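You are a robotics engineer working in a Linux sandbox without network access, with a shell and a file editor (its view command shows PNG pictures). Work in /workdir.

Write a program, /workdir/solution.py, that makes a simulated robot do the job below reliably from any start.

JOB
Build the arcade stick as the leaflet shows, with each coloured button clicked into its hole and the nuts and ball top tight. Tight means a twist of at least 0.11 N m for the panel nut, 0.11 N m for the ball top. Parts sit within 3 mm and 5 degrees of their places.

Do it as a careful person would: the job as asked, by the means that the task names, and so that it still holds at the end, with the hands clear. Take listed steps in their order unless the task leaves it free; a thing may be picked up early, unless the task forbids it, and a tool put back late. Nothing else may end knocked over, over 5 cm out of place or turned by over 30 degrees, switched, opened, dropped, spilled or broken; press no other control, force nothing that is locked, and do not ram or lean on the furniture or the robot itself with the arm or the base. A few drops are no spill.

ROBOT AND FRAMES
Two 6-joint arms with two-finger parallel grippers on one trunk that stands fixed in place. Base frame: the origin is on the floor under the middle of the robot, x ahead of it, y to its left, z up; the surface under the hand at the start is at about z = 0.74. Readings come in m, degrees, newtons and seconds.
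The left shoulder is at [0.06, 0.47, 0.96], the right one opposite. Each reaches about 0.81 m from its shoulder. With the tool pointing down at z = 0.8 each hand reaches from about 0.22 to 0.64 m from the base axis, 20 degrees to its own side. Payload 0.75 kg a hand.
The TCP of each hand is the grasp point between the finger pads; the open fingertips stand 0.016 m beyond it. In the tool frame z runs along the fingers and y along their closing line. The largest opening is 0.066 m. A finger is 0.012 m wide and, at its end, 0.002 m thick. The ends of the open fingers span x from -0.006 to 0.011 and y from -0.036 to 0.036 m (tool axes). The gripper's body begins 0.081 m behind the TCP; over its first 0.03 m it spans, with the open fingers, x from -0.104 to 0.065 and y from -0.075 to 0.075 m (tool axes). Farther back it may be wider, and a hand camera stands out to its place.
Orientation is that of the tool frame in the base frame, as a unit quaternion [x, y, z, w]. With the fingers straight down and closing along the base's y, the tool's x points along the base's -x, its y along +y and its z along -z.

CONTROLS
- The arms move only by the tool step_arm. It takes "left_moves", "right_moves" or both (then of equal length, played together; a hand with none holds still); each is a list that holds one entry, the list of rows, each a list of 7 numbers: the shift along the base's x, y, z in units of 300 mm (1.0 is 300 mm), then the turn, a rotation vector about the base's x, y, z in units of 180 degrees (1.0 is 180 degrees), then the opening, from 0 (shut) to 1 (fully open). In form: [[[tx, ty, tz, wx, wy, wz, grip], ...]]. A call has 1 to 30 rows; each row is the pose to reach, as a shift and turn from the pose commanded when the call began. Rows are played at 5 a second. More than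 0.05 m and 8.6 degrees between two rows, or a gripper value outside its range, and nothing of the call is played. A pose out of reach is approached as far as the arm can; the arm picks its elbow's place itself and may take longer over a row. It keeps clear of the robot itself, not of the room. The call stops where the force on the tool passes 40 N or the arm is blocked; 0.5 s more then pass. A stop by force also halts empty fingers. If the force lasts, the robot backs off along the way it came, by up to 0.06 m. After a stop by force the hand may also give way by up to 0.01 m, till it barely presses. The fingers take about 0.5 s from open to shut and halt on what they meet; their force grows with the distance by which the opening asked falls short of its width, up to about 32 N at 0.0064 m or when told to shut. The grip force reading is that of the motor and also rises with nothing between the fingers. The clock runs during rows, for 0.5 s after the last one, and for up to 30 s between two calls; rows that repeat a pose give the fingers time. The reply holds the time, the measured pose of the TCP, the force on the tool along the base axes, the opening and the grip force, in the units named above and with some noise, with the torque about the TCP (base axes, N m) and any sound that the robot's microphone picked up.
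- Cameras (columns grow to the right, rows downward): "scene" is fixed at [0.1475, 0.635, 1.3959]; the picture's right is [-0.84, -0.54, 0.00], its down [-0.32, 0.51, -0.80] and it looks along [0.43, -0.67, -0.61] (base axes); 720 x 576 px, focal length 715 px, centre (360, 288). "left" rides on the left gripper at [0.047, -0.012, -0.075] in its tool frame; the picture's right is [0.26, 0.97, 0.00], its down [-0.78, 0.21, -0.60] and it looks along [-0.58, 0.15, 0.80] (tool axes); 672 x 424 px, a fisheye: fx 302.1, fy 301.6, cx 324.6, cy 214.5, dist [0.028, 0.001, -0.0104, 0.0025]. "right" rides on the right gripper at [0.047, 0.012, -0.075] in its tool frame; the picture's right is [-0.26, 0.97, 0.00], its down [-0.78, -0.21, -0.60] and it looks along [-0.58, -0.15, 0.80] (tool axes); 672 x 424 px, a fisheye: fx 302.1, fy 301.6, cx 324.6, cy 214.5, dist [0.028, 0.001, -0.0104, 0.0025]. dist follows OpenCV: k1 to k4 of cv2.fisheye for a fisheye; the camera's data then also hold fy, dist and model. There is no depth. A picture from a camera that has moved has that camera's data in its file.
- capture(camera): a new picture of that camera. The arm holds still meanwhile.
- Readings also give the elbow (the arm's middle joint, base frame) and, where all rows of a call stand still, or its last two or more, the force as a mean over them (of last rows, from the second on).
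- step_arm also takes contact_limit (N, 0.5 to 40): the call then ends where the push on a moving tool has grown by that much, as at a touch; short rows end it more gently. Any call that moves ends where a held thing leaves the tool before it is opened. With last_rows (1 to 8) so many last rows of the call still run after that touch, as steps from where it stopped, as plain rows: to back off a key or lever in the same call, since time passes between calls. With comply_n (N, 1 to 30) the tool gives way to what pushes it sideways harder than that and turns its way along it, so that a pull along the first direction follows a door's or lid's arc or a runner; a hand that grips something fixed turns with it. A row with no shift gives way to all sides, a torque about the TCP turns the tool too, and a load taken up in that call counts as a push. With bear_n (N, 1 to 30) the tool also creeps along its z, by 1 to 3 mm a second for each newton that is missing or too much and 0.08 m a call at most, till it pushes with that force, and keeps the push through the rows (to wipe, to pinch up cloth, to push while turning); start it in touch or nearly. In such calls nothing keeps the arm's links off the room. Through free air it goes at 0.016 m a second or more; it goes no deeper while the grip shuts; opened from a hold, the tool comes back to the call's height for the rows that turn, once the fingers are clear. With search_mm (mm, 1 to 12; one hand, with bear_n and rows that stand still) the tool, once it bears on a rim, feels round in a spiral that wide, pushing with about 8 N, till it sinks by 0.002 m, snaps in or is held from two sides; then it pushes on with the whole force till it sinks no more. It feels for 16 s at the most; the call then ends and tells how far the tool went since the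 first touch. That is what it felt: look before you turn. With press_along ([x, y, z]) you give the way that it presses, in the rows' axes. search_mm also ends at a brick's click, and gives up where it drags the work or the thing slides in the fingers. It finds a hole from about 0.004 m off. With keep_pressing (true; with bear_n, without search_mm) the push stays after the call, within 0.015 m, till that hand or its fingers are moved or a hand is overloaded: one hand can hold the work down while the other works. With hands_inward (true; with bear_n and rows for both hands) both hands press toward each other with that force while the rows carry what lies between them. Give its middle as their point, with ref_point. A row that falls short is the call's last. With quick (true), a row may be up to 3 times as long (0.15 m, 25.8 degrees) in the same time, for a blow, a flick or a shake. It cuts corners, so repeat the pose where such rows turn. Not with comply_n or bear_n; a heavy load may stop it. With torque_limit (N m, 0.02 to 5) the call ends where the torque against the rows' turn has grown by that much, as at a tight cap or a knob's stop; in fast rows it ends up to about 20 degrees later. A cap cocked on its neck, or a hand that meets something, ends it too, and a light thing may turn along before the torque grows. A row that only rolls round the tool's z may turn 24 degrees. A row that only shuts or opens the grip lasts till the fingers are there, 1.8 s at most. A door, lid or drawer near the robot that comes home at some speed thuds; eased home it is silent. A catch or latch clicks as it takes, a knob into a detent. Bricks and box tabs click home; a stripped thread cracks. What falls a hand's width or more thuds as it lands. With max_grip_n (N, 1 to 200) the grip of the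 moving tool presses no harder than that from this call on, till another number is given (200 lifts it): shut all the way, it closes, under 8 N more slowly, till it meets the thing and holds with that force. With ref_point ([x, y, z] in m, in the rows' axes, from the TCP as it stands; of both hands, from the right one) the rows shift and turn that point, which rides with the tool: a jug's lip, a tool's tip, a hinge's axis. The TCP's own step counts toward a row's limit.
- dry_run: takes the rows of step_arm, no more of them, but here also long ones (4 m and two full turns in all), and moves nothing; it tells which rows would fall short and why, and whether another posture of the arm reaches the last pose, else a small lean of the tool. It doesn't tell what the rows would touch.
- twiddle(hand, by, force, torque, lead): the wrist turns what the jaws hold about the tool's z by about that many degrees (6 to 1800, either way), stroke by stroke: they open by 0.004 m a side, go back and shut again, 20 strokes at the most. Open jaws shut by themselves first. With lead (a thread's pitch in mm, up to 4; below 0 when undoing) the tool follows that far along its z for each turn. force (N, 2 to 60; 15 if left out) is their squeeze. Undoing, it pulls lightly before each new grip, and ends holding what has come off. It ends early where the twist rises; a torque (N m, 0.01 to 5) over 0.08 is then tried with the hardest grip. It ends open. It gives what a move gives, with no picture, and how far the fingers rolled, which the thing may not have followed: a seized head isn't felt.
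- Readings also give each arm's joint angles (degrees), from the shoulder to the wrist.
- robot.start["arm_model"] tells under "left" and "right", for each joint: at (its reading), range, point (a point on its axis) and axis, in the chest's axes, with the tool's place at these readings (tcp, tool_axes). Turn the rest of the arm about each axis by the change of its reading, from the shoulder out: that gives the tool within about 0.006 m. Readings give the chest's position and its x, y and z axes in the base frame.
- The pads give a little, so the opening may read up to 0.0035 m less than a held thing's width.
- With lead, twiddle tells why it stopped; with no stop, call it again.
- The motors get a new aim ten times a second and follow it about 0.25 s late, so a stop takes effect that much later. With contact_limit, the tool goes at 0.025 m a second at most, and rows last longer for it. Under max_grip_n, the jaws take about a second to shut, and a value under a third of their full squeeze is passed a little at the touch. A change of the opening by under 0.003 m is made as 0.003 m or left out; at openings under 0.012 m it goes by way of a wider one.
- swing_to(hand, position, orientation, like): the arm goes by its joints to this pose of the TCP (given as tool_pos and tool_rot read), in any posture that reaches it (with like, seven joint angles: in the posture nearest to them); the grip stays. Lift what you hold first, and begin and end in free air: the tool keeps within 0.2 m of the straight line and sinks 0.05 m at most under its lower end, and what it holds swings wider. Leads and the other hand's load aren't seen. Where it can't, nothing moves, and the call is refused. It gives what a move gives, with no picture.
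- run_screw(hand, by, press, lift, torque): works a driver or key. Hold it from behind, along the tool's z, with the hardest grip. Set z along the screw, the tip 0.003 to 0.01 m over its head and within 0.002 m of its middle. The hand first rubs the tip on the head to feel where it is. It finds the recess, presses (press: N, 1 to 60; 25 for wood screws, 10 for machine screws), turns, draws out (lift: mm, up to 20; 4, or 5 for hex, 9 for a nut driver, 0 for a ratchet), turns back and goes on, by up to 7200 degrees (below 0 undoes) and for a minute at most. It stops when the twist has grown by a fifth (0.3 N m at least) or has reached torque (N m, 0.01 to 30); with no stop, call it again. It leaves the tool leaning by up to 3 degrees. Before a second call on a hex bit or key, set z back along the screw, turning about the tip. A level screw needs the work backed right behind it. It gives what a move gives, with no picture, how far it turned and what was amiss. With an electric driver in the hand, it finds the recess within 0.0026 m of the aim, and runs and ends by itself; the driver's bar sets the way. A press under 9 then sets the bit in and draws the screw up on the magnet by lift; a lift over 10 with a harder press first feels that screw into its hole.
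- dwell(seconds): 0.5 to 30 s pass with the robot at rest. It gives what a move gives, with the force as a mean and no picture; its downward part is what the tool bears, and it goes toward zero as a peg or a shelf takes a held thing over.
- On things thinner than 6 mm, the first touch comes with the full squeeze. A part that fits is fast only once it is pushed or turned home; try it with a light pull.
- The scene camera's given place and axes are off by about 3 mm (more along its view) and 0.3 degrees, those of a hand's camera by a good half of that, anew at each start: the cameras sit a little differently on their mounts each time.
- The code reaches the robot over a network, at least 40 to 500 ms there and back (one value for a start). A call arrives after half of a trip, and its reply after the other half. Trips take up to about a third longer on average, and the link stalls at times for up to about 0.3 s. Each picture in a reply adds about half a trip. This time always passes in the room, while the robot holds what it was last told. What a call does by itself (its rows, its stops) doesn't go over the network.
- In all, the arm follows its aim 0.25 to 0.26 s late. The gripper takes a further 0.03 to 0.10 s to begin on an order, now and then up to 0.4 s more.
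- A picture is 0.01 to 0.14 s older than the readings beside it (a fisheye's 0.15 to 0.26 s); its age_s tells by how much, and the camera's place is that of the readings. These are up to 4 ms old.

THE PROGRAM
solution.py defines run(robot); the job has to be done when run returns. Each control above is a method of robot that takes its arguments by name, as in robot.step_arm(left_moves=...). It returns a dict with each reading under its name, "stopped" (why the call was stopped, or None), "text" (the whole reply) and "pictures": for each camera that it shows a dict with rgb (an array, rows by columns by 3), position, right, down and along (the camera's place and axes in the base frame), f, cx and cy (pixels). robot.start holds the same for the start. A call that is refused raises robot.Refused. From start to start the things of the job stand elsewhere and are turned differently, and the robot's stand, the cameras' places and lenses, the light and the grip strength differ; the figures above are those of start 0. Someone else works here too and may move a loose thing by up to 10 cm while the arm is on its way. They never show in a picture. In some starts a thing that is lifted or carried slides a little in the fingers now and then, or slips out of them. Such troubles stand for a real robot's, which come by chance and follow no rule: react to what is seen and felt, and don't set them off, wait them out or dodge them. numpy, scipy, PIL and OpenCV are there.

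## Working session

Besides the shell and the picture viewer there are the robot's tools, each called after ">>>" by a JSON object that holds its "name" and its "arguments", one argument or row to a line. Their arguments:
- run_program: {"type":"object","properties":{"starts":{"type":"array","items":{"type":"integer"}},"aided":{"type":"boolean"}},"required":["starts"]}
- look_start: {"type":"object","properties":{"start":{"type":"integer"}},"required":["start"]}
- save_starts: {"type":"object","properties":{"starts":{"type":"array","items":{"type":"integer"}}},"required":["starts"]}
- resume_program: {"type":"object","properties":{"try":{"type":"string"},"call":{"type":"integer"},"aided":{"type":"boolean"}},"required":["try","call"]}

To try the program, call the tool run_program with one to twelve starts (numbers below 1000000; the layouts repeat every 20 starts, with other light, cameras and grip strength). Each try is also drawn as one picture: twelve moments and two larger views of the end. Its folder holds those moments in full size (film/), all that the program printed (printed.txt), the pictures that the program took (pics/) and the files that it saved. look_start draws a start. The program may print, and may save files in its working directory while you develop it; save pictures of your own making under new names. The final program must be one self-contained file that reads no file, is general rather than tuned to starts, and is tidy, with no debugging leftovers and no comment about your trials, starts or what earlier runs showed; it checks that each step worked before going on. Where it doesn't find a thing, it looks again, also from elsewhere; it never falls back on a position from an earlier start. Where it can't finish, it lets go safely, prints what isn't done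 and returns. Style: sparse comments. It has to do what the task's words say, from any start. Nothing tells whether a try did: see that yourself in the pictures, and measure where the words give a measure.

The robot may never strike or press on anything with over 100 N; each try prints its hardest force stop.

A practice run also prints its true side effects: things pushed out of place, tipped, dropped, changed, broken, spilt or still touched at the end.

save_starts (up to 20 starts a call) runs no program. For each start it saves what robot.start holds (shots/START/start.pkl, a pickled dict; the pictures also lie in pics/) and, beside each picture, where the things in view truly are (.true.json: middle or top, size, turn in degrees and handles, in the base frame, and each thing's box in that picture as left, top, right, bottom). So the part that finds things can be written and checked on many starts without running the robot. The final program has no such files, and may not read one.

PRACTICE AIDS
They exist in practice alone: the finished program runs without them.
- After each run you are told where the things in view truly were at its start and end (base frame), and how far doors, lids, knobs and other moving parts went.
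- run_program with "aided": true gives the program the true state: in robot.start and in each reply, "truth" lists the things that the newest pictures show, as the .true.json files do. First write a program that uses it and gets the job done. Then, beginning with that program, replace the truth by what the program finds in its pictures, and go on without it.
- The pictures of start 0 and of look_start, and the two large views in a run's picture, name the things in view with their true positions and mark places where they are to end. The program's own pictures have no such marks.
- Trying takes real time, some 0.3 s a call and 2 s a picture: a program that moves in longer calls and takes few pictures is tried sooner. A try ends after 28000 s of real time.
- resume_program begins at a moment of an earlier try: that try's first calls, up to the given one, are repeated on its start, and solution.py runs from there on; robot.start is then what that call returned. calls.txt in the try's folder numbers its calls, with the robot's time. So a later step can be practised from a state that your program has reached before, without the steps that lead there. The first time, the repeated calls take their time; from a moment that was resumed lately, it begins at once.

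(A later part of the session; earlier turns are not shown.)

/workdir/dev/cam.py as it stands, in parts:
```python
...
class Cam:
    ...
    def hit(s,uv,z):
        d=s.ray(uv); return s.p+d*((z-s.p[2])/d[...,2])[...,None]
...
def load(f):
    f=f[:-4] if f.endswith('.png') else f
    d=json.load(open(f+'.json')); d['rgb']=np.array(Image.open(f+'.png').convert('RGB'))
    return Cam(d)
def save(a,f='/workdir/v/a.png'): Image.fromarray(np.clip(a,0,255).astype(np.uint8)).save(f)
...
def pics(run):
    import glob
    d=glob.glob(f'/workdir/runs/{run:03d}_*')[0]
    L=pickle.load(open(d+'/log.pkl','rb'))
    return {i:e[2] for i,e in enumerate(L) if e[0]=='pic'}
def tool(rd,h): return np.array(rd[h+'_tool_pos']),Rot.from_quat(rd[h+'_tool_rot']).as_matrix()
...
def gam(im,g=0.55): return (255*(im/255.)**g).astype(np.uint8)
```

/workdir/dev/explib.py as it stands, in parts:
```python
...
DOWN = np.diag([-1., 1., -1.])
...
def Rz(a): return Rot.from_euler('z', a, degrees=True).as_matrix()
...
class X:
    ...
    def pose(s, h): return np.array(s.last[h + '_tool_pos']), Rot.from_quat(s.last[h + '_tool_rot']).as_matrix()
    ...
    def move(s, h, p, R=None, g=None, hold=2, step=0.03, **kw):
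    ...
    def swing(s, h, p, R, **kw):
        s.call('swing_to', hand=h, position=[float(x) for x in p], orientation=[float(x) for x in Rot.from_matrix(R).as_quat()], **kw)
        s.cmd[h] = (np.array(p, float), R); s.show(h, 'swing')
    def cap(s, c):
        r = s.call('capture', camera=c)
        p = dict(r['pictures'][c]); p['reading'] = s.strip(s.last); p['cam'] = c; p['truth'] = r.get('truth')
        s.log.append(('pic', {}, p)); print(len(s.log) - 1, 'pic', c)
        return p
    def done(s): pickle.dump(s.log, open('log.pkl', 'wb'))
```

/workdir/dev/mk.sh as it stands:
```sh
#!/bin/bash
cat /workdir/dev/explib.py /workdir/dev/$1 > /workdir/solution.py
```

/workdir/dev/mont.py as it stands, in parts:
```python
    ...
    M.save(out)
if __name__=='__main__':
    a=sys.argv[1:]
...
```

View /workdir/v/a.png

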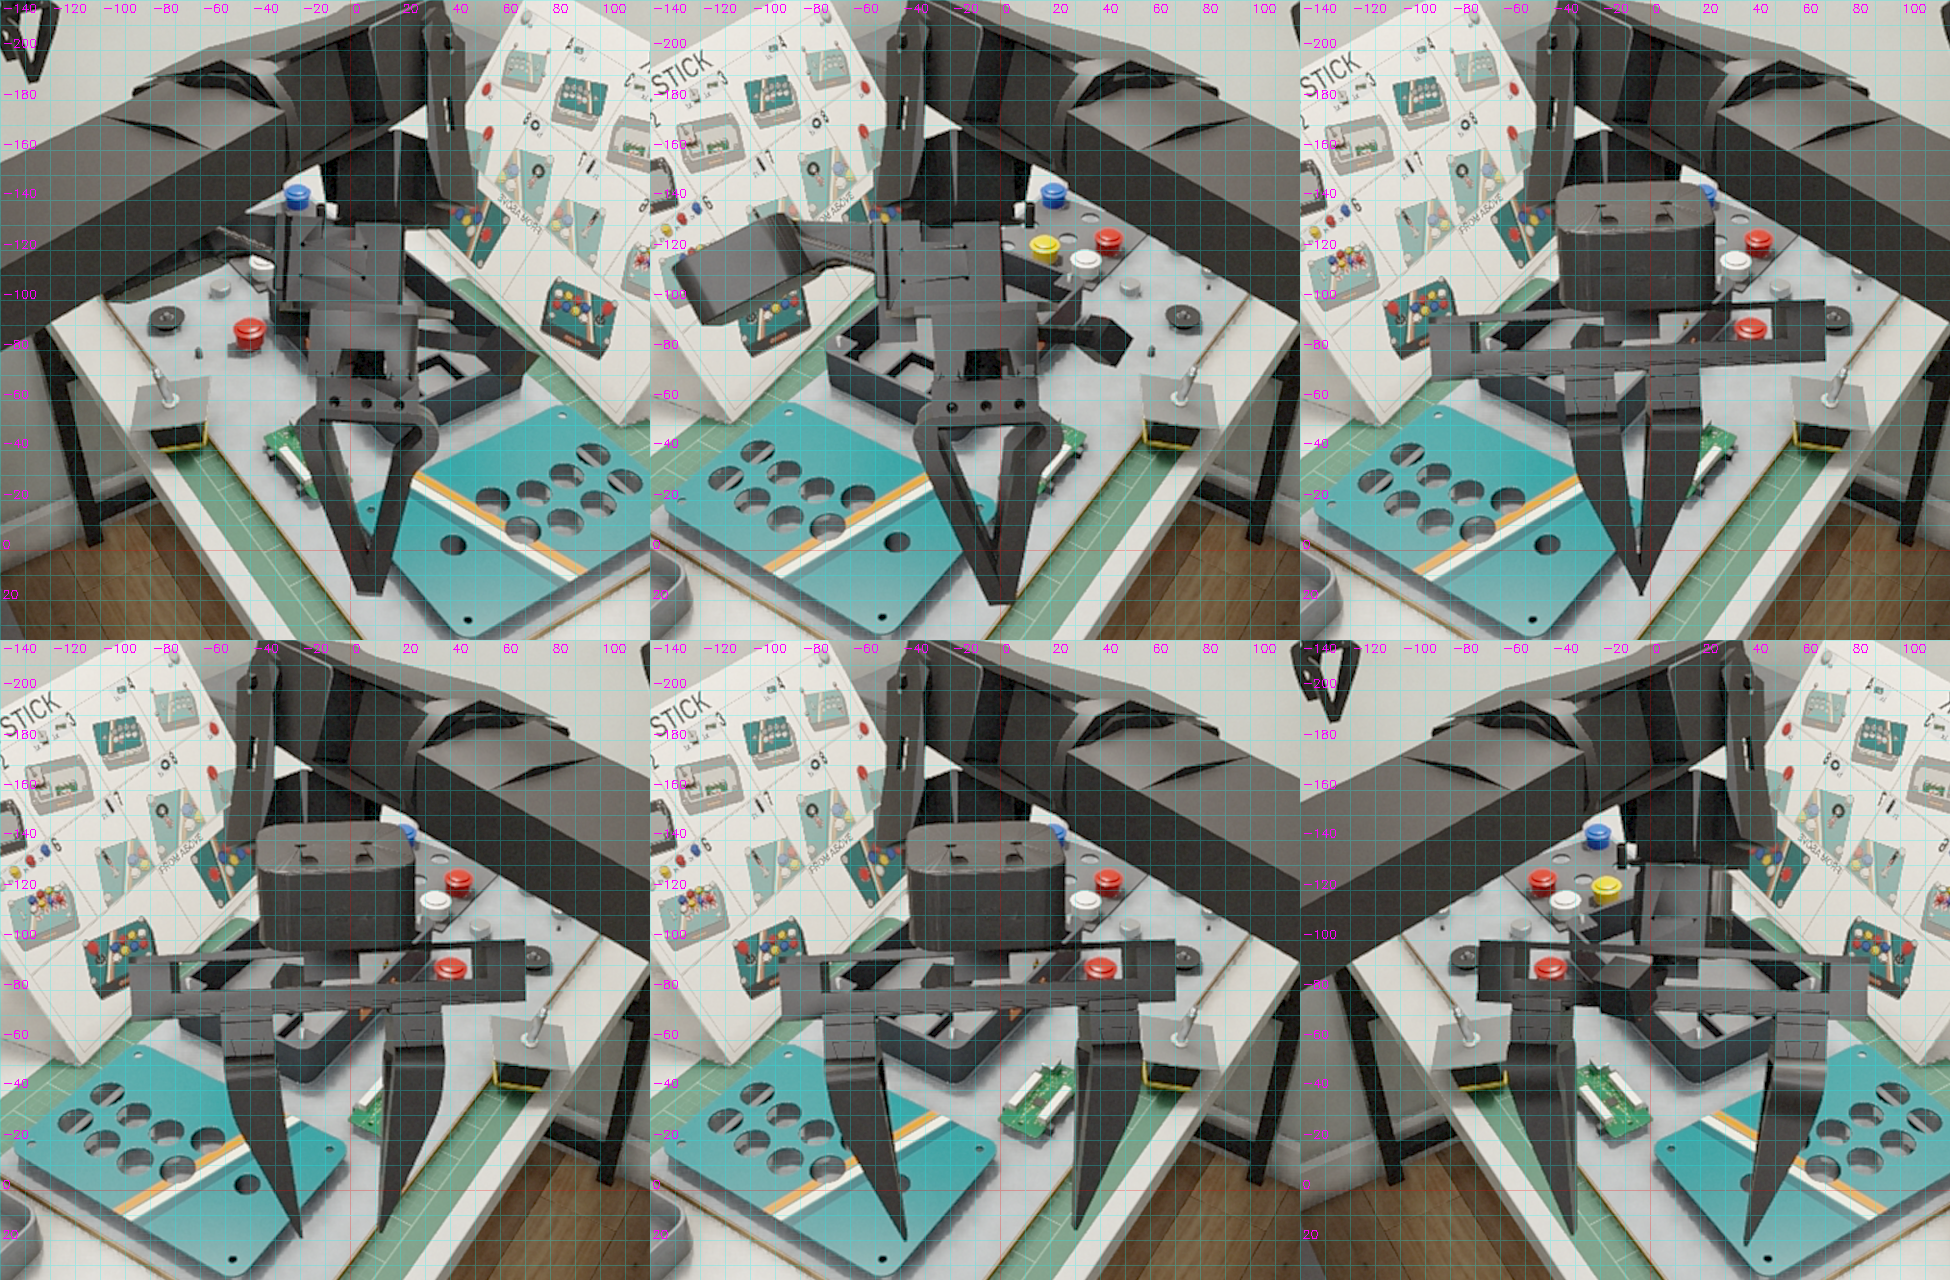

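```bash
cd /workdir/dev; cat > kin.py <<'E'
import numpy as np
from scipy.spatial.transform import Rotation as Rot
J=[0,1,3,4,5,6]
def rod(a,t):
    K=np.array([[0,-a[2],a[1]],[a[2],0,-a[0]],[-a[1],a[0],0]])
    return np.eye(3)+np.sin(t)*K+(1-np.cos(t))*K@K
class Kin:
    def __init__(s,st,h):
        m=st['arm_model'][h]; ch=np.array(st['chest position']); ch=np.array([0,0,0.96])
        s.q0=np.radians(m['at'])[J]; s.pt=np.array(m['point'])[J]+ch; s.ax=np.array(m['axis'])[J]; s.ax/=np.linalg.norm(s.ax,axis=1)[:,None]
        s.p0=np.array(m['tcp'])+ch; u,_,v=np.linalg.svd(np.array(m['tool_axes']).T); s.R0=u@v
    def fk(s,q):
        R=np.eye(3); t=np.zeros(3); A=[];P=[]
        for a,p,d in zip(s.ax,s.pt,q-s.q0):
            A.append(R@a);P.append(R@p+t)
            r=rod(a,d); t=R@(p-r@p)+t; R=R@r
        p=R@s.p0+t; A=np.array(A);P=np.array(P)
        return p,R@s.R0,np.vstack([np.cross(A,p-P).T,A.T]),P
    def ik(s,p,R,q):
        q=q.copy()
        for _ in range(50):
            pp,RR,Jm,_=s.fk(q); e=np.r_[p-pp,Rot.from_matrix(R@RR.T).as_rotvec()]
            if np.abs(e).max()<1e-7: break
            d=np.linalg.solve(Jm.T@Jm+1e-7*np.eye(6),Jm.T@e); q+=d*min(1,0.3/np.abs(d).max())
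        return q
E
cat > t1.py <<'E'
from cam import *; from kin import *
np.set_printoptions(precision=2,suppress=True,linewidth=200)
L=pickle.load(open('/workdir/runs/003_start7/log.pkl','rb'))
st=L[0][2]; h='left'; K=Kin(st,h)
print(st['arm_model'][h])
pc,Rc=tool(st,h)
for i,(n,kw,r) in enumerate(L):
    if n not in('step_arm','dwell'): continue
    if n=='step_arm':
        w=np.array(kw[h+'_moves'][0][-1]); pc=pc+w[:3]*0.3; Rc=Rot.from_rotvec(w[3:6]*np.pi).as_matrix()@Rc
    q=np.radians(r[h+'_joint angles'])[J]; p,R=tool(r,h)
    pf,Rf,Jm,_=K.fk(q)
    qm=K.ik(p,R,q); qc=K.ik(pc,Rc,q)
    W=np.r_[r.get(h+'_mean force',r[h+'_wrist_force']),r[h+'_ft_torque']]
    print(i,'fkerr',(pf-p)*1e3,'q',np.degrees(qm),'qc-q',np.degrees(qc-qm),'tau',-Jm.T@W)
E
python3 t1.py
```

```text
{'at': [56.63, 38.13, 0.0, 49.91, 0.03, 93.1, 56.27], 'range': [[-175.0, 175.0], [-104.0, 70.0], [0.0, 0.0], [2.0, 178.0], [-175.0, 175.0], [-105.0, 126.0], [-175.0, 175.0]], 'point': [[0.06, 0.47, -0.0481], [0.06, 0.47, 0.0], [0.06, 0.47, 0.0], [0.1877, 0.2762, 0.1992], [0.2976, 0.1093, 0.206], [0.3526, 0.0258, 0.2094], [0.3514, 0.0275, 0.1047]], 'axis': [[0.0, 0.0, -1.0], [0.8351, 0.5501, 0.0], [0.0, 0.0, 0.0], [0.8351, 0.5501, 0.0], [-0.5498, 0.8346, -0.0341], [0.8351, 0.5501, -0.0005], [0.0114, -0.0164, 0.9998]], 'slides': [False, False, False, False, False, False, False], 'tcp': [0.3504, 0.0291, 0.0097], 'tool_axes': [[-0.9999, 0.0055, 0.0107], [0.0056, 0.9999, 0.0163], [-0.0106, 0.0164, -0.9998]]}
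1 fkerr [ 0.23  0.47 -0.28] q [48.34 29.27 76.51  1.74 65.74 -2.76] qc-q [ 0.47 -1.21  0.89 -1.4  -1.15  0.83] tau [ 0.04 -0.    2.04  0.    1.52  0.02]
4 fkerr [ 0.17  0.56 -0.66] q [49.67 45.72 57.34  1.34 67.49 -1.5 ] qc-q [ 0.51  0.79 -1.04 -1.27 -0.25  1.04] tau [ 0.11 -0.91 -2.13  0.05 -1.46  0.04]
7 fkerr [ 0.58  0.15 -0.12] q [49.65 50.45 60.27  1.4  59.21 -1.5 ] qc-q [ 0.52  0.95 -0.4  -1.31 -0.44  1.03] tau [ 0.27  1.05  0.85  0.1   0.24 -0.  ]
10 fkerr [-0.08  0.14 -0.03] q [50.22 50.53 61.83  1.34 58.43 -1.15] qc-q [ 0.44 -0.01 -0.24 -1.36 -0.51  1.2 ] tau [ 0.21  0.48  1.38  0.05  0.9  -0.  ]
11 fkerr [-0.    0.28 -0.56] q [50.63 50.46 63.46  1.26 57.63 -0.72] qc-q [ 0.52 -0.78 -0.21 -1.37 -0.52  1.31] tau [-0.03  0.33  2.2  -0.1   1.65 -0.03]
12 fkerr [ 0.25  0.04 -0.1 ] q [51.09 49.9  64.98  1.31 56.87 -0.3 ] qc-q [ 0.55 -1.02 -0.14 -1.53 -0.55  1.44] tau [ 0.18  0.19  2.27  0.03  1.71 -0.01]
13 fkerr [0.43 0.21 0.3 ] q [51.61 49.04 66.69  1.23 56.01  0.24] qc-q [ 0.54 -0.94 -0.32 -1.56 -0.44  1.46] tau [ 0.27  0.12  2.18 -0.02  1.66 -0.05]
14 fkerr [-0.06  0.13 -0.37] q [52.11 48.18 68.26  0.96 55.24  0.86] qc-q [ 0.54 -0.83 -0.42 -1.4  -0.38  1.4 ] tau [ 0.01  0.02  2.01 -0.01  1.55  0.02]
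15 fkerr [-0.21  0.13 -0.52] q [52.38 47.44 69.51  0.83 54.62  1.56] qc-q [ 0.79 -0.82 -0.24 -1.38 -0.46  1.29] tau [ 0.3   0.07  2.32  0.04  1.72 -0.02]
16 fkerr [ 0.09  0.29 -0.55] q [52.44 46.65 70.78  0.54 53.73  2.02] qc-q [ 1.26 -0.74 -0.13 -1.21 -0.23  1.42] tau [ 0.94  0.55  2.49  0.19  1.7  -0.03]
17 fkerr [-0.21 -0.12  0.  ] q [52.48 45.74 72.12  0.29 53.    2.7 ] qc-q [ 1.75 -0.5  -0.14 -1.08 -0.14  1.34] tau [ 1.82  0.82  3.42  0.43  2.25 -0.02]
18 fkerr [ 0.02 -0.15  0.  ] q [52.5  44.97 73.36  0.09 52.06  3.44] qc-q [ 2.27 -0.39 -0.09 -1.    0.17  1.21] tau [ 2.2   1.4   4.    0.55  2.41 -0.02]
19 fkerr [ 0.3   0.69 -0.49] q [52.54 44.08 74.64 -0.11 51.21  3.96] qc-q [ 2.77 -0.14 -0.13 -0.93  0.42  1.31] tau [2.78 1.56 4.54 0.77 2.75 0.01]
20 fkerr [ 0.05  0.12 -0.61] q [52.61 43.44 75.49 -0.38 50.95  4.64] qc-q [ 3.26 -0.12  0.24 -0.8   0.09  1.27] tau [ 3.31  1.69  4.77  0.87  2.86 -0.04]
21 fkerr [-0.11 -0.39  0.27] q [52.69 42.7  76.65 -0.67 49.98  5.3 ] qc-q [ 3.74  0.01  0.25 -0.63  0.5   1.25] tau [ 4.02  2.23  5.31  1.08  3.   -0.01]
22 fkerr [-0.2   0.09  0.06] q [52.81 42.1  77.61 -0.99 49.31  6.08] qc-q [ 4.18  0.03  0.42 -0.46  0.63  1.13] tau [ 4.4   2.07  6.08  1.13  3.64 -0.1 ]
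27 fkerr [ 0.14  0.21 -0.22] q [49.83 50.09 60.97  1.29 59.53 -1.49] qc-q [ 0.35  0.86 -1.24 -1.21 -0.17  1.02] tau [ 0.05 -0.71 -2.14  0.11 -1.47  0.05]
28 fkerr [-0.25  0.09 -0.49] q [49.02 39.74 69.03  1.59 62.52 -2.36] qc-q [ 0.31 -1.38  0.37 -1.35 -0.24  0.98] tau [ 0.01  0.22  2.13 -0.02  1.71 -0.02]
29 fkerr [-0.06 -0.01  0.17] q [48.89 39.72 69.    1.72 62.78 -2.54] qc-q [ 0.27 -1.09 -0.1  -1.44 -0.27  0.98] tau [ 0.21 -0.53  0.44  0.1   0.65 -0.  ]
30 fkerr [-0.16 -0.17  0.46] q [48.67 39.77 68.86  1.73 63.13 -2.76] qc-q [ 0.33 -0.86 -0.46 -1.42 -0.39  1.02] tau [-0.11 -0.88 -0.86 -0.01 -0.26  0.  ]
31 fkerr [-0.14 -0.09 -0.04] q [48.49 39.71 68.27  1.77 63.53 -2.94] qc-q [ 0.34 -0.52 -0.39 -1.43 -0.56  1.02] tau [-0.28 -0.51 -1.02 -0.04 -0.54  0.  ]
32 fkerr [ 0.16  0.57 -0.3 ] q [48.33 39.73 68.    1.86 63.64 -3.13] qc-q [ 0.33 -0.25 -0.63 -1.49 -0.44  1.04] tau [-0.09 -1.05 -1.61  0.05 -0.82  0.01]
33 fkerr [0.38 0.21 0.07] q [48.14 39.69 67.24  1.81 63.98 -3.28] qc-q [ 0.36  0.07 -0.39 -1.41 -0.54  1.02] tau [-0.01 -0.65 -1.82  0.02 -1.17 -0.01]
34 fkerr [-0.06  0.35 -0.37] q [48.04 39.67 66.89  1.72 64.14 -3.34] qc-q [ 0.29  0.38 -0.58 -1.29 -0.45  0.9 ] tau [ 0.48 -1.02 -2.07  0.27 -1.21  0.05]
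35 fkerr [ 0.14  0.42 -0.35] q [47.87 39.79 66.34  1.82 64.42 -3.54] qc-q [ 0.31  0.55 -0.57 -1.36 -0.49  0.94] tau [ 0.15 -0.51 -2.31  0.07 -1.64 -0.01]
36 fkerr [-0.15 -0.07  0.38] q [47.7  40.18 65.52  1.84 64.86 -3.7 ] qc-q [ 0.31  0.46 -0.29 -1.35 -0.68  0.92] tau [-0.3  -1.19 -2.55 -0.04 -1.58 -0.  ]
37 fkerr [0.18 0.28 0.38] q [47.65 40.19 65.51  1.85 64.87 -3.76] qc-q [ 0.53  0.16  0.27 -1.39 -0.94  1.15] tau [ 0.22  0.73  0.32  0.13 -0.09  0.02]
38 fkerr [0.22 0.24 0.33] q [47.62 40.13 65.71  1.94 64.57 -3.87] qc-q [ 0.72 -0.08  0.61 -1.5  -0.88  1.43] tau [-0.08  1.06  1.56 -0.03  0.8   0.02]
39 fkerr [-0.4   0.12 -0.07] q [47.87 40.08 66.44  1.92 64.25 -3.58] qc-q [ 0.63 -0.32  0.4  -1.52 -0.81  1.32] tau [0.28 0.8  1.92 0.09 1.19 0.03]
40 fkerr [-0.02 -0.18  0.01] q [48.08 40.09 66.92  1.92 64.11 -3.38] qc-q [ 0.58 -0.61  0.45 -1.54 -0.91  1.29] tau [-0.2   0.39  1.8  -0.07  1.27  0.02]
41 fkerr [ 0.09 -0.04  0.  ] q [48.23 40.05 67.39  1.82 63.82 -3.1 ] qc-q [ 0.6  -0.86  0.5  -1.48 -0.85  1.19] tau [-0.07  0.38  1.97 -0.09  1.38 -0.05]
42 fkerr [-0.09 -0.13 -0.2 ] q [48.27 40.   68.06  1.96 63.52 -3.09] qc-q [ 0.73 -1.09  0.33 -1.65 -0.78  1.35] tau [0.22 0.38 2.29 0.03 1.65 0.  ]
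43 fkerr [ 0.13  0.44 -0.29] q [48.55 39.78 68.69  1.87 63.25 -2.92] qc-q [ 0.61 -1.15  0.21 -1.59 -0.74  1.36] tau [-0.43 -0.09  2.25 -0.2   1.81 -0.03]
44 fkerr [-0.23 -0.44  0.56] q [48.67 39.58 69.04  1.84 63.09 -2.65] qc-q [ 0.66 -1.23  0.36 -1.59 -0.81  1.26] tau [ 0.32  0.36  2.18  0.02  1.56 -0.02]
45 fkerr [-0.22 -0.28  0.11] q [48.7  39.2  69.72  1.79 62.69 -2.66] qc-q [ 0.49 -1.16  0.26 -1.52 -0.66  1.12] tau [ 0.28  0.14  2.51  0.02  1.89 -0.01]
46 fkerr [-0.31 -0.08 -0.16] q [48.66 38.9  70.08  1.93 62.59 -2.86] qc-q [ 0.38 -1.17  0.47 -1.62 -0.82  1.16] tau [-0.15  0.37  2.51 -0.11  1.8  -0.03]
47 fkerr [-0.38 -0.32  0.08] q [48.53 38.59 70.64  1.95 62.34 -3.01] qc-q [ 0.36 -1.17  0.47 -1.62 -0.82  1.15] tau [-0.05  0.19  2.33 -0.06  1.74 -0.  ]
48 fkerr [0.02 0.04 0.23] q [48.42 38.34 71.28  1.87 62.01 -3.2 ] qc-q [ 0.33 -1.23  0.39 -1.5  -0.74  1.18] tau [ 0.27 -0.03  2.29  0.08  1.76 -0.01]
49 fkerr [-0.2  -0.11  0.11] q [48.16 38.04 71.75  1.95 61.95 -3.39] qc-q [ 0.44 -1.24  0.47 -1.56 -0.92  1.21] tau [ 0.19 -0.62  1.97  0.1   1.73  0.05]
50 fkerr [-0.02  0.36 -0.42] q [48.1  37.78 72.15  1.96 61.8  -3.46] qc-q [ 0.34 -1.28  0.61 -1.54 -1.01  1.12] tau [0.09 0.63 2.45 0.06 1.6  0.03]
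51 fkerr [ 0.31 -0.12  0.39] q [47.9  37.39 72.79  1.95 61.45 -3.67] qc-q [ 0.4  -1.19  0.51 -1.5  -0.9   1.16] tau [0.44 0.4  2.41 0.17 1.7  0.02]
52 fkerr [ 0.22  0.66 -0.03] q [47.84 37.13 73.25  1.97 61.26 -3.74] qc-q [ 0.3  -1.22  0.58 -1.48 -0.94  1.06] tau [-0.17  0.28  2.09 -0.07  1.47  0.01]
53 fkerr [ 0.3   0.6  -0.62] q [47.84 37.06 73.35  1.97 61.23 -3.73] qc-q [ 0.45 -0.86 -0.05 -1.51 -0.68  1.23] tau [-0.15 -0.3   1.2  -0.03  1.02  0.03]
54 fkerr [0.41 0.47 0.12] q [47.84 37.05 73.33  1.97 61.26 -3.73] qc-q [ 0.6  -0.55 -0.57 -1.54 -0.47  1.39] tau [ 0.18 -0.92 -0.37  0.07  0.06 -0.01]
55 fkerr [0.2  0.28 0.14] q [47.94 37.04 73.05  1.89 61.43 -3.5 ] qc-q [ 0.66 -0.24 -0.84 -1.5  -0.4   1.32] tau [-0.24 -1.21 -1.36 -0.04 -0.49 -0.  ]
56 fkerr [ 0.32 -0.02  0.1 ] q [48.11 36.97 72.47  1.94 61.67 -3.33] qc-q [ 0.63  0.14 -0.81 -1.58 -0.4   1.32] tau [-0.28 -0.83 -1.57 -0.07 -0.81  0.  ]
57 fkerr [ 0.16  0.14 -0.16] q [48.21 37.03 71.82  1.94 62.02 -3.22] qc-q [ 0.68  0.39 -0.71 -1.61 -0.49  1.36] tau [ 0.2  -0.66 -1.97  0.07 -1.22 -0.02]
58 fkerr [-0.08  0.22  0.19] q [48.31 37.15 71.14  1.88 62.2  -3.08] qc-q [ 0.72  0.57 -0.6  -1.58 -0.42  1.38] tau [ 0.38 -0.32 -1.94  0.13 -1.34 -0.  ]
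59 fkerr [-0.07 -0.17 -0.22] q [48.46 37.43 70.59  1.97 62.42 -2.96] qc-q [ 0.72  0.61 -0.61 -1.7  -0.4   1.42] tau [-0.   -0.7  -2.2   0.04 -1.43  0.01]
60 fkerr [-0.12 -0.48  0.47] q [48.65 37.73 70.13  1.93 62.58 -2.75] qc-q [ 0.68  0.63 -0.73 -1.69 -0.29  1.37] tau [-0.02 -0.24 -1.69 -0.03 -1.23 -0.02]
61 fkerr [ 0.29 -0.15  0.37] q [48.73 37.82 69.63  1.84 63.14 -2.62] qc-q [ 0.6   0.4  -0.38 -1.6  -0.56  1.24] tau [ 0.07 -0.48 -2.35  0.05 -1.63  0.03]
62 fkerr [ 0.29  0.43 -0.75] q [48.74 37.8  69.64  1.84 63.14 -2.61] qc-q [ 0.59  0.29 -0.56 -1.6  -0.27  1.23] tau [ 0.2  -0.15 -1.05  0.01 -0.72 -0.06]
63 fkerr [ 0.42  0.48 -0.47] q [48.72 37.81 69.37  1.94 63.61 -2.65] qc-q [ 0.61  0.15 -0.46 -1.69 -0.44  1.27] tau [-0.35 -0.88 -1.95 -0.13 -1.17 -0.02]
64 fkerr [ 0.46  0.59 -0.58] q [48.75 37.79 69.4   1.87 63.76 -2.7 ] qc-q [ 0.57  0.05 -0.65 -1.63 -0.3   1.32] tau [-0.17 -0.32 -1.35 -0.09 -0.89 -0.01]
65 fkerr [ 0.55  0.43 -0.47] q [48.73 37.83 69.04  1.92 64.19 -2.72] qc-q [ 0.59 -0.12 -0.46 -1.68 -0.43  1.35] tau [-0.07 -0.99 -1.77 -0.01 -0.96  0.01]
66 fkerr [ 0.22  0.55 -0.53] q [48.72 37.82 68.85  1.92 64.38 -2.73] qc-q [ 0.61 -0.24 -0.45 -1.68 -0.33  1.36] tau [ 0.4  -1.13 -1.8   0.11 -0.93 -0.03]
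67 fkerr [ 0.38  0.39 -0.18] q [48.73 37.91 68.65  1.9  64.75 -2.71] qc-q [ 0.6  -0.44 -0.43 -1.66 -0.39  1.34] tau [-0.17 -0.55 -0.87 -0.1  -0.42 -0.01]
68 fkerr [ 0.41  0.48 -0.48] q [48.76 37.86 68.48  1.82 65.12 -2.64] qc-q [ 0.57 -0.52 -0.44 -1.58 -0.46  1.27] tau [ 0.08 -0.81 -1.18  0.02 -0.56 -0.02]
69 fkerr [0.55 0.23 0.39] q [48.75 37.79 68.4   1.84 65.02 -2.66] qc-q [ 0.58 -0.33 -0.18 -1.6  -0.66  1.29] tau [ 0.13 -1.35 -1.77  0.06 -0.82  0.  ]
70 fkerr [0.54 0.46 0.16] q [48.76 37.84 68.25  1.85 64.86 -2.66] qc-q [ 0.57 -0.26  0.15 -1.61 -0.8   1.28] tau [-0.1  -0.2   0.46 -0.04  0.41  0.01]
71 fkerr [0.4  0.15 0.17] q [48.72 37.77 68.39  1.87 64.53 -2.6 ] qc-q [ 0.61 -0.06  0.19 -1.63 -0.77  1.23] tau [ 0.14  0.94  1.07 -0.04  0.44 -0.05]
72 fkerr [-0.04 -0.24  0.44] q [48.81 37.77 68.44  1.71 64.16 -2.46] qc-q [ 0.52  0.06  0.31 -1.47 -0.7   1.08] tau [0.21 1.1  1.45 0.04 0.65 0.01]
73 fkerr [ 0.2  -0.07  0.43] q [48.76 37.88 68.72  1.94 63.94 -2.6 ] qc-q [ 0.56  0.08  0.2  -1.7  -0.77  1.22] tau [-0.07  0.87  1.54 -0.05  0.83 -0.01]
74 fkerr [0.1  0.15 0.32] q [48.83 37.88 68.8   1.76 63.79 -2.47] qc-q [ 0.5   0.21  0.28 -1.52 -0.92  1.09] tau [-0.01  0.61  0.51 -0.03  0.09 -0.03]
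75 fkerr [-0.16  0.55 -0.78] q [48.81 37.91 69.04  1.84 63.38 -2.52] qc-q [ 0.51  0.31  0.21 -1.59 -0.81  1.14] tau [ 0.09  0.76  1.14 -0.    0.54 -0.01]
76 fkerr [ 0.33 -0.01 -0.31] q [48.85 37.84 69.24  1.73 63.04 -2.46] qc-q [ 0.48  0.51  0.16 -1.49 -0.75  1.08] tau [ 0.13  0.62  0.89  0.04  0.38 -0.02]
77 fkerr [0.21 0.16 0.03] q [48.83 37.92 69.28  1.79 63.03 -2.5 ] qc-q [ 0.5   0.44  0.13 -1.54 -0.75  1.11] tau [ 0.16  0.86  0.98  0.01  0.39 -0.04]
78 fkerr [0.28 0.34 0.07] q [48.83 37.94 69.34  1.84 63.05 -2.52] qc-q [ 0.49  0.42  0.06 -1.59 -0.76  1.13] tau [ 0.07  0.84  0.83 -0.02  0.27 -0.02]
79 fkerr [0.15 0.51 0.02] q [48.87 37.94 69.43  1.71 63.   -2.43] qc-q [ 0.45  0.41 -0.03 -1.47 -0.72  1.05] tau [ 0.08  0.71  0.66  0.01  0.2  -0.02]
80 fkerr [ 0.38 -0.04  0.38] q [48.85 37.92 69.54  1.72 62.92 -2.45] qc-q [ 0.47  0.44 -0.14 -1.47 -0.63  1.07] tau [ 0.05  0.55  0.48 -0.01  0.12 -0.01]
```

```bash
cd /workdir; cat >> dev/explib.py <<'E'
    def goto(s, h, p, R, g=None, n=3, **kw):
        s.move(h, p, R, g=g, **kw)
        for k in range(n):
            e = np.array(p) - s.pose(h)[0]
            if np.linalg.norm(e) < 0.0012: break
            s.move(h, s.cmd[h][0] + e * 0.8, hold=1)
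E
cat > dev/e3.py <<'E'

def run(robot):
    x = X(robot)
    try:
        h = 'right'
        x.swing('left', [0.25, 0.35, 1.05], DOWN)
        c = robot.start['pictures']['scene']
        x.cap('scene')
        items = [('button', [0.315, -0.24], 0.778, 0, 0.8), ('nut', [0.316, -0.31], 0.769, 0, 0.6), ('ball', [0.283, -0.393], 0.766, 0, 0.9),
                 ('sleeve', [0.38, -0.149], 0.785, -30, 0.5), ('washer', [0.283, -0.175], 0.771, 0, 0.9), ('stick', [0.259, -0.077], 0.828, 0, 0.6)]
        for name, xy, z, roll, g in items:
            print('=====', name)
            R = Rz(roll) @ DOWN
            x.swing(h, xy + [0.92], R)
            x.move(h, xy + [0.92], R, g=g)
            x.cap(h)
            x.goto(h, xy + [z + 0.035], R)
            x.cap(h)
            x.goto(h, xy + [z], R)
            x.cap(h)
            x.move(h, x.cmd[h][0], g=0, hold=6, max_grip_n=25)
            x.cap(h)
            x.move(h, xy + [0.92], R)
            x.cap(h)
            for pos, zz, yy in (([0.22, -0.06, 1.48], [0, 1, 0], [1, 0, 0]), ([0.21, -0.06, 1.51], [0, 0.7, 0.7], [1, 0, 0]), ([0.21, -0.06, 1.53], [0, 0.15, 1], [1, 0, 0])):
                zz = np.array(zz) / np.linalg.norm(zz)
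                try:
                    x.swing(h, pos, np.array([np.cross(yy, zz), yy, zz]).T * [-1, -1, 1])
                    x.cap('scene')
                except robot.Refused as e: print('refused', e)
            x.swing(h, xy + [0.92], R)
            x.goto(h, xy + [z + 0.001], R)
            x.move(h, x.cmd[h][0], g=g, hold=4)
            x.move(h, xy + [0.92], R)
    finally:
        x.done()
E
cd dev; python3 -c "
from cam import *
c=load('/workdir/shots/7/pics/000_scene'); print(c.hit([1239-720,215],0.757), c.hit([1173-720,148],0.765), c.R[:,2])"; ./mk.sh e3.py
```

```text
[ 0.27682362 -0.37565969  0.757     ] [ 0.44137039 -0.36002807  0.765     ] [ 0.18748358 -0.14038602 -0.97218397]
```

```bash
cd /workdir/dev; sed -i 's/\[0.283, -0.393\]/[0.277, -0.376]/' e3.py; ./mk.sh e3.py
```

```text
(no output)
```

>>> {"name": "run_program", "arguments": {
  "starts": [7],
  "aided": true
}}

```text
start 7: the program ran to its end; ended at 181 s after 153 calls; force stops 7, the hardest at 51 N; side effects: none; picture: runs/005_start7/film.png
truly, at the start (base frame, m): encoder board middle [0.3, 0.08, 0.766], turned -90.0 degrees; joystick unit middle [0.259, -0.077, 0.794], turned -45.0 degrees; top panel middle [0.415, 0.228, 0.765], turned 0.0 degrees; shaft sleeve middle [0.38, -0.149, 0.768], turned 173.0 degrees; dust washer middle [0.283, -0.175, 0.761], turned -90.0 degrees; panel nut middle [0.347, -0.156, 0.756], turned -90.0 degrees; panel nut middle [0.498, -0.347, 0.752], turned 23.0 degrees; panel nut middle [0.333, -0.106, 0.756], turned -118.0 degrees; panel nut middle [0.316, -0.31, 0.756], turned -53.0 degrees; blue arcade button middle [0.377, -0.353, 0.757], turned -4.0 degrees; red arcade button middle [0.409, -0.246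, 0.765], turned -90.0 degrees; yellow arcade button middle [0.461, -0.246, 0.765], turned -90.0 degrees; white arcade button middle [0.513, -0.246, 0.765], turned -90.0 degrees; white arcade button middle [0.409, -0.192, 0.765], turned -90.0 degrees; yellow arcade button middle [0.461, -0.192, 0.765], turned -90.0 degrees; blue arcade button middle [0.315, -0.24, 0.765], turned -125.0 degrees
truly, at the end (base frame, m): encoder board middle [0.301, 0.079, 0.766], turned -90.0 degrees; joystick unit middle [0.261, -0.076, 0.794], turned -46.0 degrees; top panel middle [0.415, 0.228, 0.765], turned 0.0 degrees; shaft sleeve middle [0.415, -0.143, 0.757], turned -123.0 degrees; dust washer middle [0.303, -0.165, 0.769], turned 173.0 degrees; panel nut middle [0.348, -0.157, 0.756], turned -90.0 degrees; panel nut middle [0.498, -0.347, 0.752], turned 24.0 degrees; panel nut middle [0.334, -0.107, 0.756], turned -118.0 degrees; panel nut middle [0.315, -0.307, 0.756], turned -54.0 degrees; blue arcade button middle [0.378, -0.355, 0.755], turned -5.0 degrees; red arcade button middle [0.411, -0.246, 0.765], turned -90.0 degrees; yellow arcade button middle [0.462, -0.246, 0.765], turned -90.0 degrees; white arcade button middle [0.514, -0.246, 0.765], turned -90.0 degrees; white arcade button middle [0.41, -0.192, 0.765], turned -90.0 degrees; yellow arcade button middle [0.462, -0.192, 0.765], turned -90.0 degrees; blue arcade button middle [0.316, -0.234, 0.765], turned -125.0 degrees
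51.7 p [ 0.2568 -0.0818  0.9129] err [-2.2 -4.8 -7.1] [-0.9  0.6  0.2] F [-3.1, -4.6, -0.6] w 0.059 0.1
148  right t 153.1 p [ 0.2573 -0.0811  0.9133] err [-1.7 -4.1 -6.7] [-0.9  0.5  0.2] F [-2.6, -4.78, -0.8] w 0.04 0.0
150 pic right
151  right t 154.8 p [ 0.2588 -0.0778  0.8615] err [-0.2 -0.8 -1.5] [-0.3  0.2  0.2] F [0.38, 0.95, 1.77] w 0.04 0.1
152  right t 155.8 p [ 0.2587 -0.0779  0.8612] err [-0.5 -1.5 -3. ] [-0.3  0.3  0.2] F [0.4, 0.1, 0.4] w 0.04 0.0
153  right t 156.9 p [ 0.2586 -0.0781  0.8611] err [-0.8 -2.5 -4.5] [-0.5  0.3  0.2] F [-0.5, -1.5, 0.9] w 0.04 0.0
154  right t 158.0 p [ 0.2582 -0.0795  0.8613] err [-1.5 -4.7 -5.9] [-0.8  0.5  0.2] F [-1.8, -3.0, 0.6] w 0.04 0.0
156 pic right
157  right t 159.6 p [ 0.2582 -0.0792  0.8252] err [-0.8 -2.2 -2.8] [-0.3  0.3  0.2] F [0.63, 1.01, 1.87] w 0.04 0.1
158  right t 160.7 p [ 0.2575 -0.0805  0.8244] err [-2.1 -5.3 -5.8] [-0.9  0.5  0.2] F [-1.4, -4.3, 0.8] w 0.04 0.1
159  right t 161.7 p [ 0.2584 -0.0782  0.8264] err [-2.4 -5.8 -6.7] [-0.9  0.5  0.2] F [-2.3, -4.5, 0.5] w 0.04 0.1
160  right t 162.8 p [ 0.2588 -0.0771  0.8276] err [-2.5 -5.6 -6.8] [-0.9  0.5  0.1] F [-3.0, -5.3, 0.5] w 0.04 0.1
162 pic right
163  right t 165.3 p [ 0.2584 -0.0766  0.8277] err [-2.9 -5.1 -6.7] [-1.   0.5  0.1] F [-1.91, -3.6, 0.71] w 0.0 17.2
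165 pic right
166  right t 167.1 p [ 0.2559 -0.0821  0.9014] err [ -3.1  -5.1 -18.6] [-2.3  1.   0.1] F [-0.19, 0.28, -2.68] w 0.0 17.6
168 pic right
169 swing right t 169.4 p [ 0.2265 -0.0493  1.4661] err [  6.5  10.7 -13.9] [-1.7  1.1  0.2] F [1.1, 2.4, 1.5] w 0.0 17.4
171 pic scene
refused it found no way there; nothing moved
refused it found no way there; nothing moved
172 swing right t 171.9 p [ 0.2603 -0.0771  0.9178] err [ 1.3 -0.1 -2.2] [0. 0. 0.] F [0.8, 0.7, 1.3] w 0.0 17.6
173  right t 173.8 p [ 0.2588 -0.0746  0.8283] err [-0.2  2.4 -0.7] [0.1 0.  0.3] F [0.74, 2.28, 3.96] w 0.0 17.3
174  right t 174.8 p [ 0.2575 -0.0779  0.8257] err [-1.7  1.  -3.9] [-0.5  0.2  0.3] F [1.4, 3.7, 1.8] w 0.0 17.1
175  right t 175.8 p [ 0.2575 -0.0786  0.8252] err [-2.9 -0.4 -7. ] [-0.5  0.2  0.2] F [0.9, 0.8, 0.9] w 0.0 17.3
176  right t 177.0 p [ 0.2576 -0.0815  0.8255] err [-4.  -4.6 -9.7] [-1.1  0.6  0.2] F [-0.8, -0.5, 0.0] w 0.0 17.2
177  right t 178.8 p [ 0.2587 -0.0814  0.8258] err [-2.9 -4.5 -9.4] [-1.1  0.3  0.3] F [-1.09, -1.55, -0.74] w 0.0398 0.0
178  right t 180.5 p [ 0.2582 -0.0822  0.9033] err [ -0.8  -5.2 -16.7] [-2.2  1.1  0. ] F [0.06, -0.1, -2.84] w 0.04 0.0
```

```bash
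cd /workdir; grep -nE "=====|>>|refused|pic" runs/005_start7/printed.txt | cut -c1-260 | tr '\n' ';' | sed 's/pic right/pr/g' | fold -w 3000; echo; sed -n 1,40p runs/005_start7/printed.txt | cut -c1-200; cd dev; cat > show.py <<'E'
import sys
from cam import *
from PIL import ImageDraw
def show(run,ids,cols=3,scale=1,crop=None,g=1.0,out='/workdir/v/a.png'):
    P=pics(run); ims=[]
    if ids is None: ids=list(P)
    for i in ids:
        a=P[i]['rgb']
        if crop: a=a[crop[1]:crop[3],crop[0]:crop[2]]
        a=cv2.resize(gam(a,g),None,fx=scale,fy=scale,interpolation=cv2.INTER_CUBIC); cv2.putText(a,str(i),(3,16),0,0.55,(255,0,255),2); ims.append(a)
    tile(ims,cols,out)
def tile(ims,cols,out='/workdir/v/a.png'):
    h=max(a.shape[0] for a in ims);w=max(a.shape[1] for a in ims); cols=min(cols,len(ims))
    M=np.zeros((h*((len(ims)+cols-1)//cols),w*cols,3),np.uint8)
    for k,a in enumerate(ims): M[h*(k//cols):h*(k//cols)+a.shape[0],w*(k%cols):w*(k%cols)+a.shape[1]]=a
    save(M,out)
if __name__=='__main__':
    kw=dict(a.split('=') for a in sys.argv[2:]); kw={k:eval(v) for k,v in kw.items()}
    ids=kw.pop('ids',None)
    if isinstance(ids,str): ids=[i for i,p in pics(int(sys.argv[1])).items() if p['cam']==ids]
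    show(int(sys.argv[1]),ids,**kw)
E
python3 show.py 5 "ids='right'" cols=5 crop=130,0,530,300 g=0.8
```

```text
2:3 pic scene;3:===== button;6:7 pr;8:10 pr;13:16 pr;15:19 pr;17:22 pr;19:25 pic scene;20:refused it found no way there; nothing moved;21:refused it found no way there; nothing moved;29:===== nut;32:36 pr;34:39 pr;36:42 pr;38:45 pr;40:48 pr;42:51 pic scene;43:refused it found no way there; nothing moved;44:refused it found no way there; nothing moved;52:===== ball;55:62 pr;57:65 pr;60:69 pr;62:72 pr;64:75 pr;66:78 pic scene;67:refused it found no way there; nothing moved;68:refused it found no way there; nothing moved;73:===== sleeve;76:86 pr;81:92 pr;82:   >> step_arm stopped in row 3 (right hand): the force on the tool passed its limit at 51 N (the readings are from after the stop); the commanded pose is now the measured one [];84:   >> step_arm stopped in row 2 (right hand): the force on the tool passed its limit at 46 N (the readings are from after the stop); the commanded pose is now the measured one [];86:   >> step_arm stopped in row 2 (right hand): the force on the tool passed its limit at 48 N (the readings are from after the stop); the commanded pose is now the measured one [];88:   >> step_arm stopped in row 2 (right hand): the force on the tool passed its limit at 46 N (the readings are from after the stop); the commanded pose is now the measured one [];90:98 pr;92:101 pr;94:104 pr;96:107 pic scene;97:refused it found no way there; nothing moved;98:refused it found no way there; nothing moved;104:   >> step_arm stopped in row 1 (right hand): the force on the tool passed its limit at 46 N (the readings are from after the stop); the commanded pose is now the measured one [];107:===== washer;110:118 pr;115:124 pr;120:130 pr;122:133 pr;123:   >> step_arm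 stopped in row 3 (right hand): the force on the tool passed its limit at 40 N (the readings are from after the stop); the commanded pose is now the measured one [];125:136 pr;127:139 pic scene;128:refused it found no way there; nothing moved;129:refused it found no way there; nothing moved;133:   >> step_arm stopped in row 2 (right hand): the force on the tool passed its limit at 47 N (the readings are from after the stop); the commanded pose is now the measured one [];138:===== stick;141:150 pr;146:156 pr;151:162 pr;153:165 pr;155:168 pr;157:171 pic scene;158:refused it found no way there; nothing moved;159:refused it found no way there; nothing moved;
1 swing left t 2.1 p [0.2505 0.3483 1.0473] err [ 0.5 -1.7 -2.7] [0.6 0.8 0. ] F [3.1, -1.6, 1.6] w 0.066 0.1
3 pic scene
===== button
4 swing right t 3.6 p [ 0.3105 -0.2445  0.9152] err [-4.5 -4.5 -4.8] [-1.1  1.   0.1] F [-3.3, -2.4, 0.4] w 0.066 0.1
5  right t 5.1 p [ 0.3112 -0.243   0.9151] err [-3.8 -3.  -4.9] [-0.7  0.8  0.1] F [-1.91, -1.65, 0.15] w 0.053 0.0
7 pic right
8  right t 7.2 p [ 0.3145 -0.2403  0.8135] err [-0.5 -0.3  0.5] [-0.1  0.2  0.2] F [0.51, 0.94, 1.56] w 0.053 0.1
10 pic right
11  right t 8.8 p [ 0.3141 -0.2403  0.7768] err [-0.9 -0.3 -1.2] [-0.1  0.2  0.2] F [0.96, 0.78, 1.42] w 0.053 0.2
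12  right t 9.9 p [ 0.314  -0.2404  0.7766] err [-1.7 -0.6 -2.4] [-0.1  0.3  0.2] F [0.3, 0.4, 1.6] w 0.053 0.0
13  right t 10.9 p [ 0.314  -0.2417  0.7764] err [-2.5 -2.3 -3.7] [-0.3  0.3  0.2] F [-1.5, -1.5, 0.8] w 0.053 0.1
14  right t 12.0 p [ 0.313  -0.2424  0.7767] err [-4.3 -4.3 -4.7] [-0.6  0.8  0.2] F [-3.6, -2.2, 1.0] w 0.053 0.1
16 pic right
17  right t 14.4 p [ 0.3134 -0.2422  0.7769] err [-3.9 -4.1 -4.5] [-0.5  0.8 -0.1] F [-1.85, -1.87, 0.26] w 0.0295 21.8
19 pic right
20  right t 16.7 p [ 0.3108 -0.2433  0.9087] err [ -4.2  -3.3 -11.3] [-1.1  1.5  0. ] F [-0.01, -0.16, -2.6] w 0.0295 21.6
22 pic right
23 swing right t 19.8 p [ 0.2239 -0.0565  1.4724] err [ 3.9  3.5 -7.6] [-1.1  0.6 -0.4] F [-2.8, -3.7, -6.9] w 0.0294 21.7
25 pic scene
refused it found no way there; nothing moved
refused it found no way there; nothing moved
26 swing right t 23.2 p [ 0.3143 -0.2404  0.9122] err [-0.7 -0.4 -7.8] [-0.9  1.   0. ] F [3.4, 4.2, -0.6] w 0.0294 22.0
27  right t 25.2 p [ 0.3156 -0.2398  0.7774] err [ 0.6  0.2 -1.6] [0.  0.2 0.1] F [0.86, 0.96, 1.58] w 0.0294 22.4
28  right t 26.3 p [ 0.3151 -0.2403  0.777 ] err [ 0.6 -0.1 -3.3] [-0.1  0.3  0.1] F [0.9, 0.6, -0.3] w 0.0294 22.2
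29  right t 27.3 p [ 0.3142 -0.241   0.7767] err [-0.2 -1.1 -5.2] [-0.3  0.5  0.1] F [2.5, 2.5, -0.9] w 0.0294 22.1
30  right t 28.4 p [ 0.313  -0.2421  0.7766] err [-2.1 -3.  -7.1] [-0.6  0.8  0.1] F [1.7, 0.4, -2.1] w 0.0294 21.9
31  right t 30.3 p [ 0.3127 -0.2423  0.7767] err [-2.4 -3.2 -7. ] [-0.8  0.7  0. ] F [1.56, 1.36, -2.34] w 0.0524 0.0
32  right t 32.3 p [ 0.3103 -0.243   0.9086] err [ -4.7  -3.  -11.4] [-1.5  1.3  0.1] F [-0.07, -0.1, -2.72] w 0.0524 0.1
===== nut
33 swing right t 33.5 p [ 0.3148 -0.3099  0.9146] err [-1.2  0.1 -5.4] [-0.8  0.8  0. ] F [3.7, 3.0, 0.4] w 0.0524 0.0
34  right t 34.9 p [ 0.3143 -0.3103  0.9145] err [-1.7 -0.3 -5.5] [-0.6  1.   0.1] F [2.34, 1.89, -0.85] w 0.0394 0.1
36 pic right
37  right t 37.0 p [ 0.3154 -0.3107  0.8044] err [-0.6 -0.7  0.4] [-0.1  0.5  0.1] F [1.02, 0.43, 1.26] w 0.0394 0.0
39 pic right
40  right t 38.6 p [ 0.3152 -0.3105  0.7692] err [-0.8 -0.5  0.2] [-0.1  0.5  0.1] F [1.27, 0.48, 2.01] w 0.0394 0.0
42 pic right
43  right t 41.1 p [ 0.3144 -0.3108  0.7683] err [-1.6 -0.8 -0.7] [0.  0.5 0.1] F [0.94, 0.5, 1.65] w 0.0209 22.1
45 pic right
46  right t 43.6 p [ 0.3103 -0.3141  0.9105] err [-5.7 -4.1 -9.5] [-0.6  1.6  0.2] F [-0.33, 0.0, -2.84] w 0.0209 22.3
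48 pic right
```

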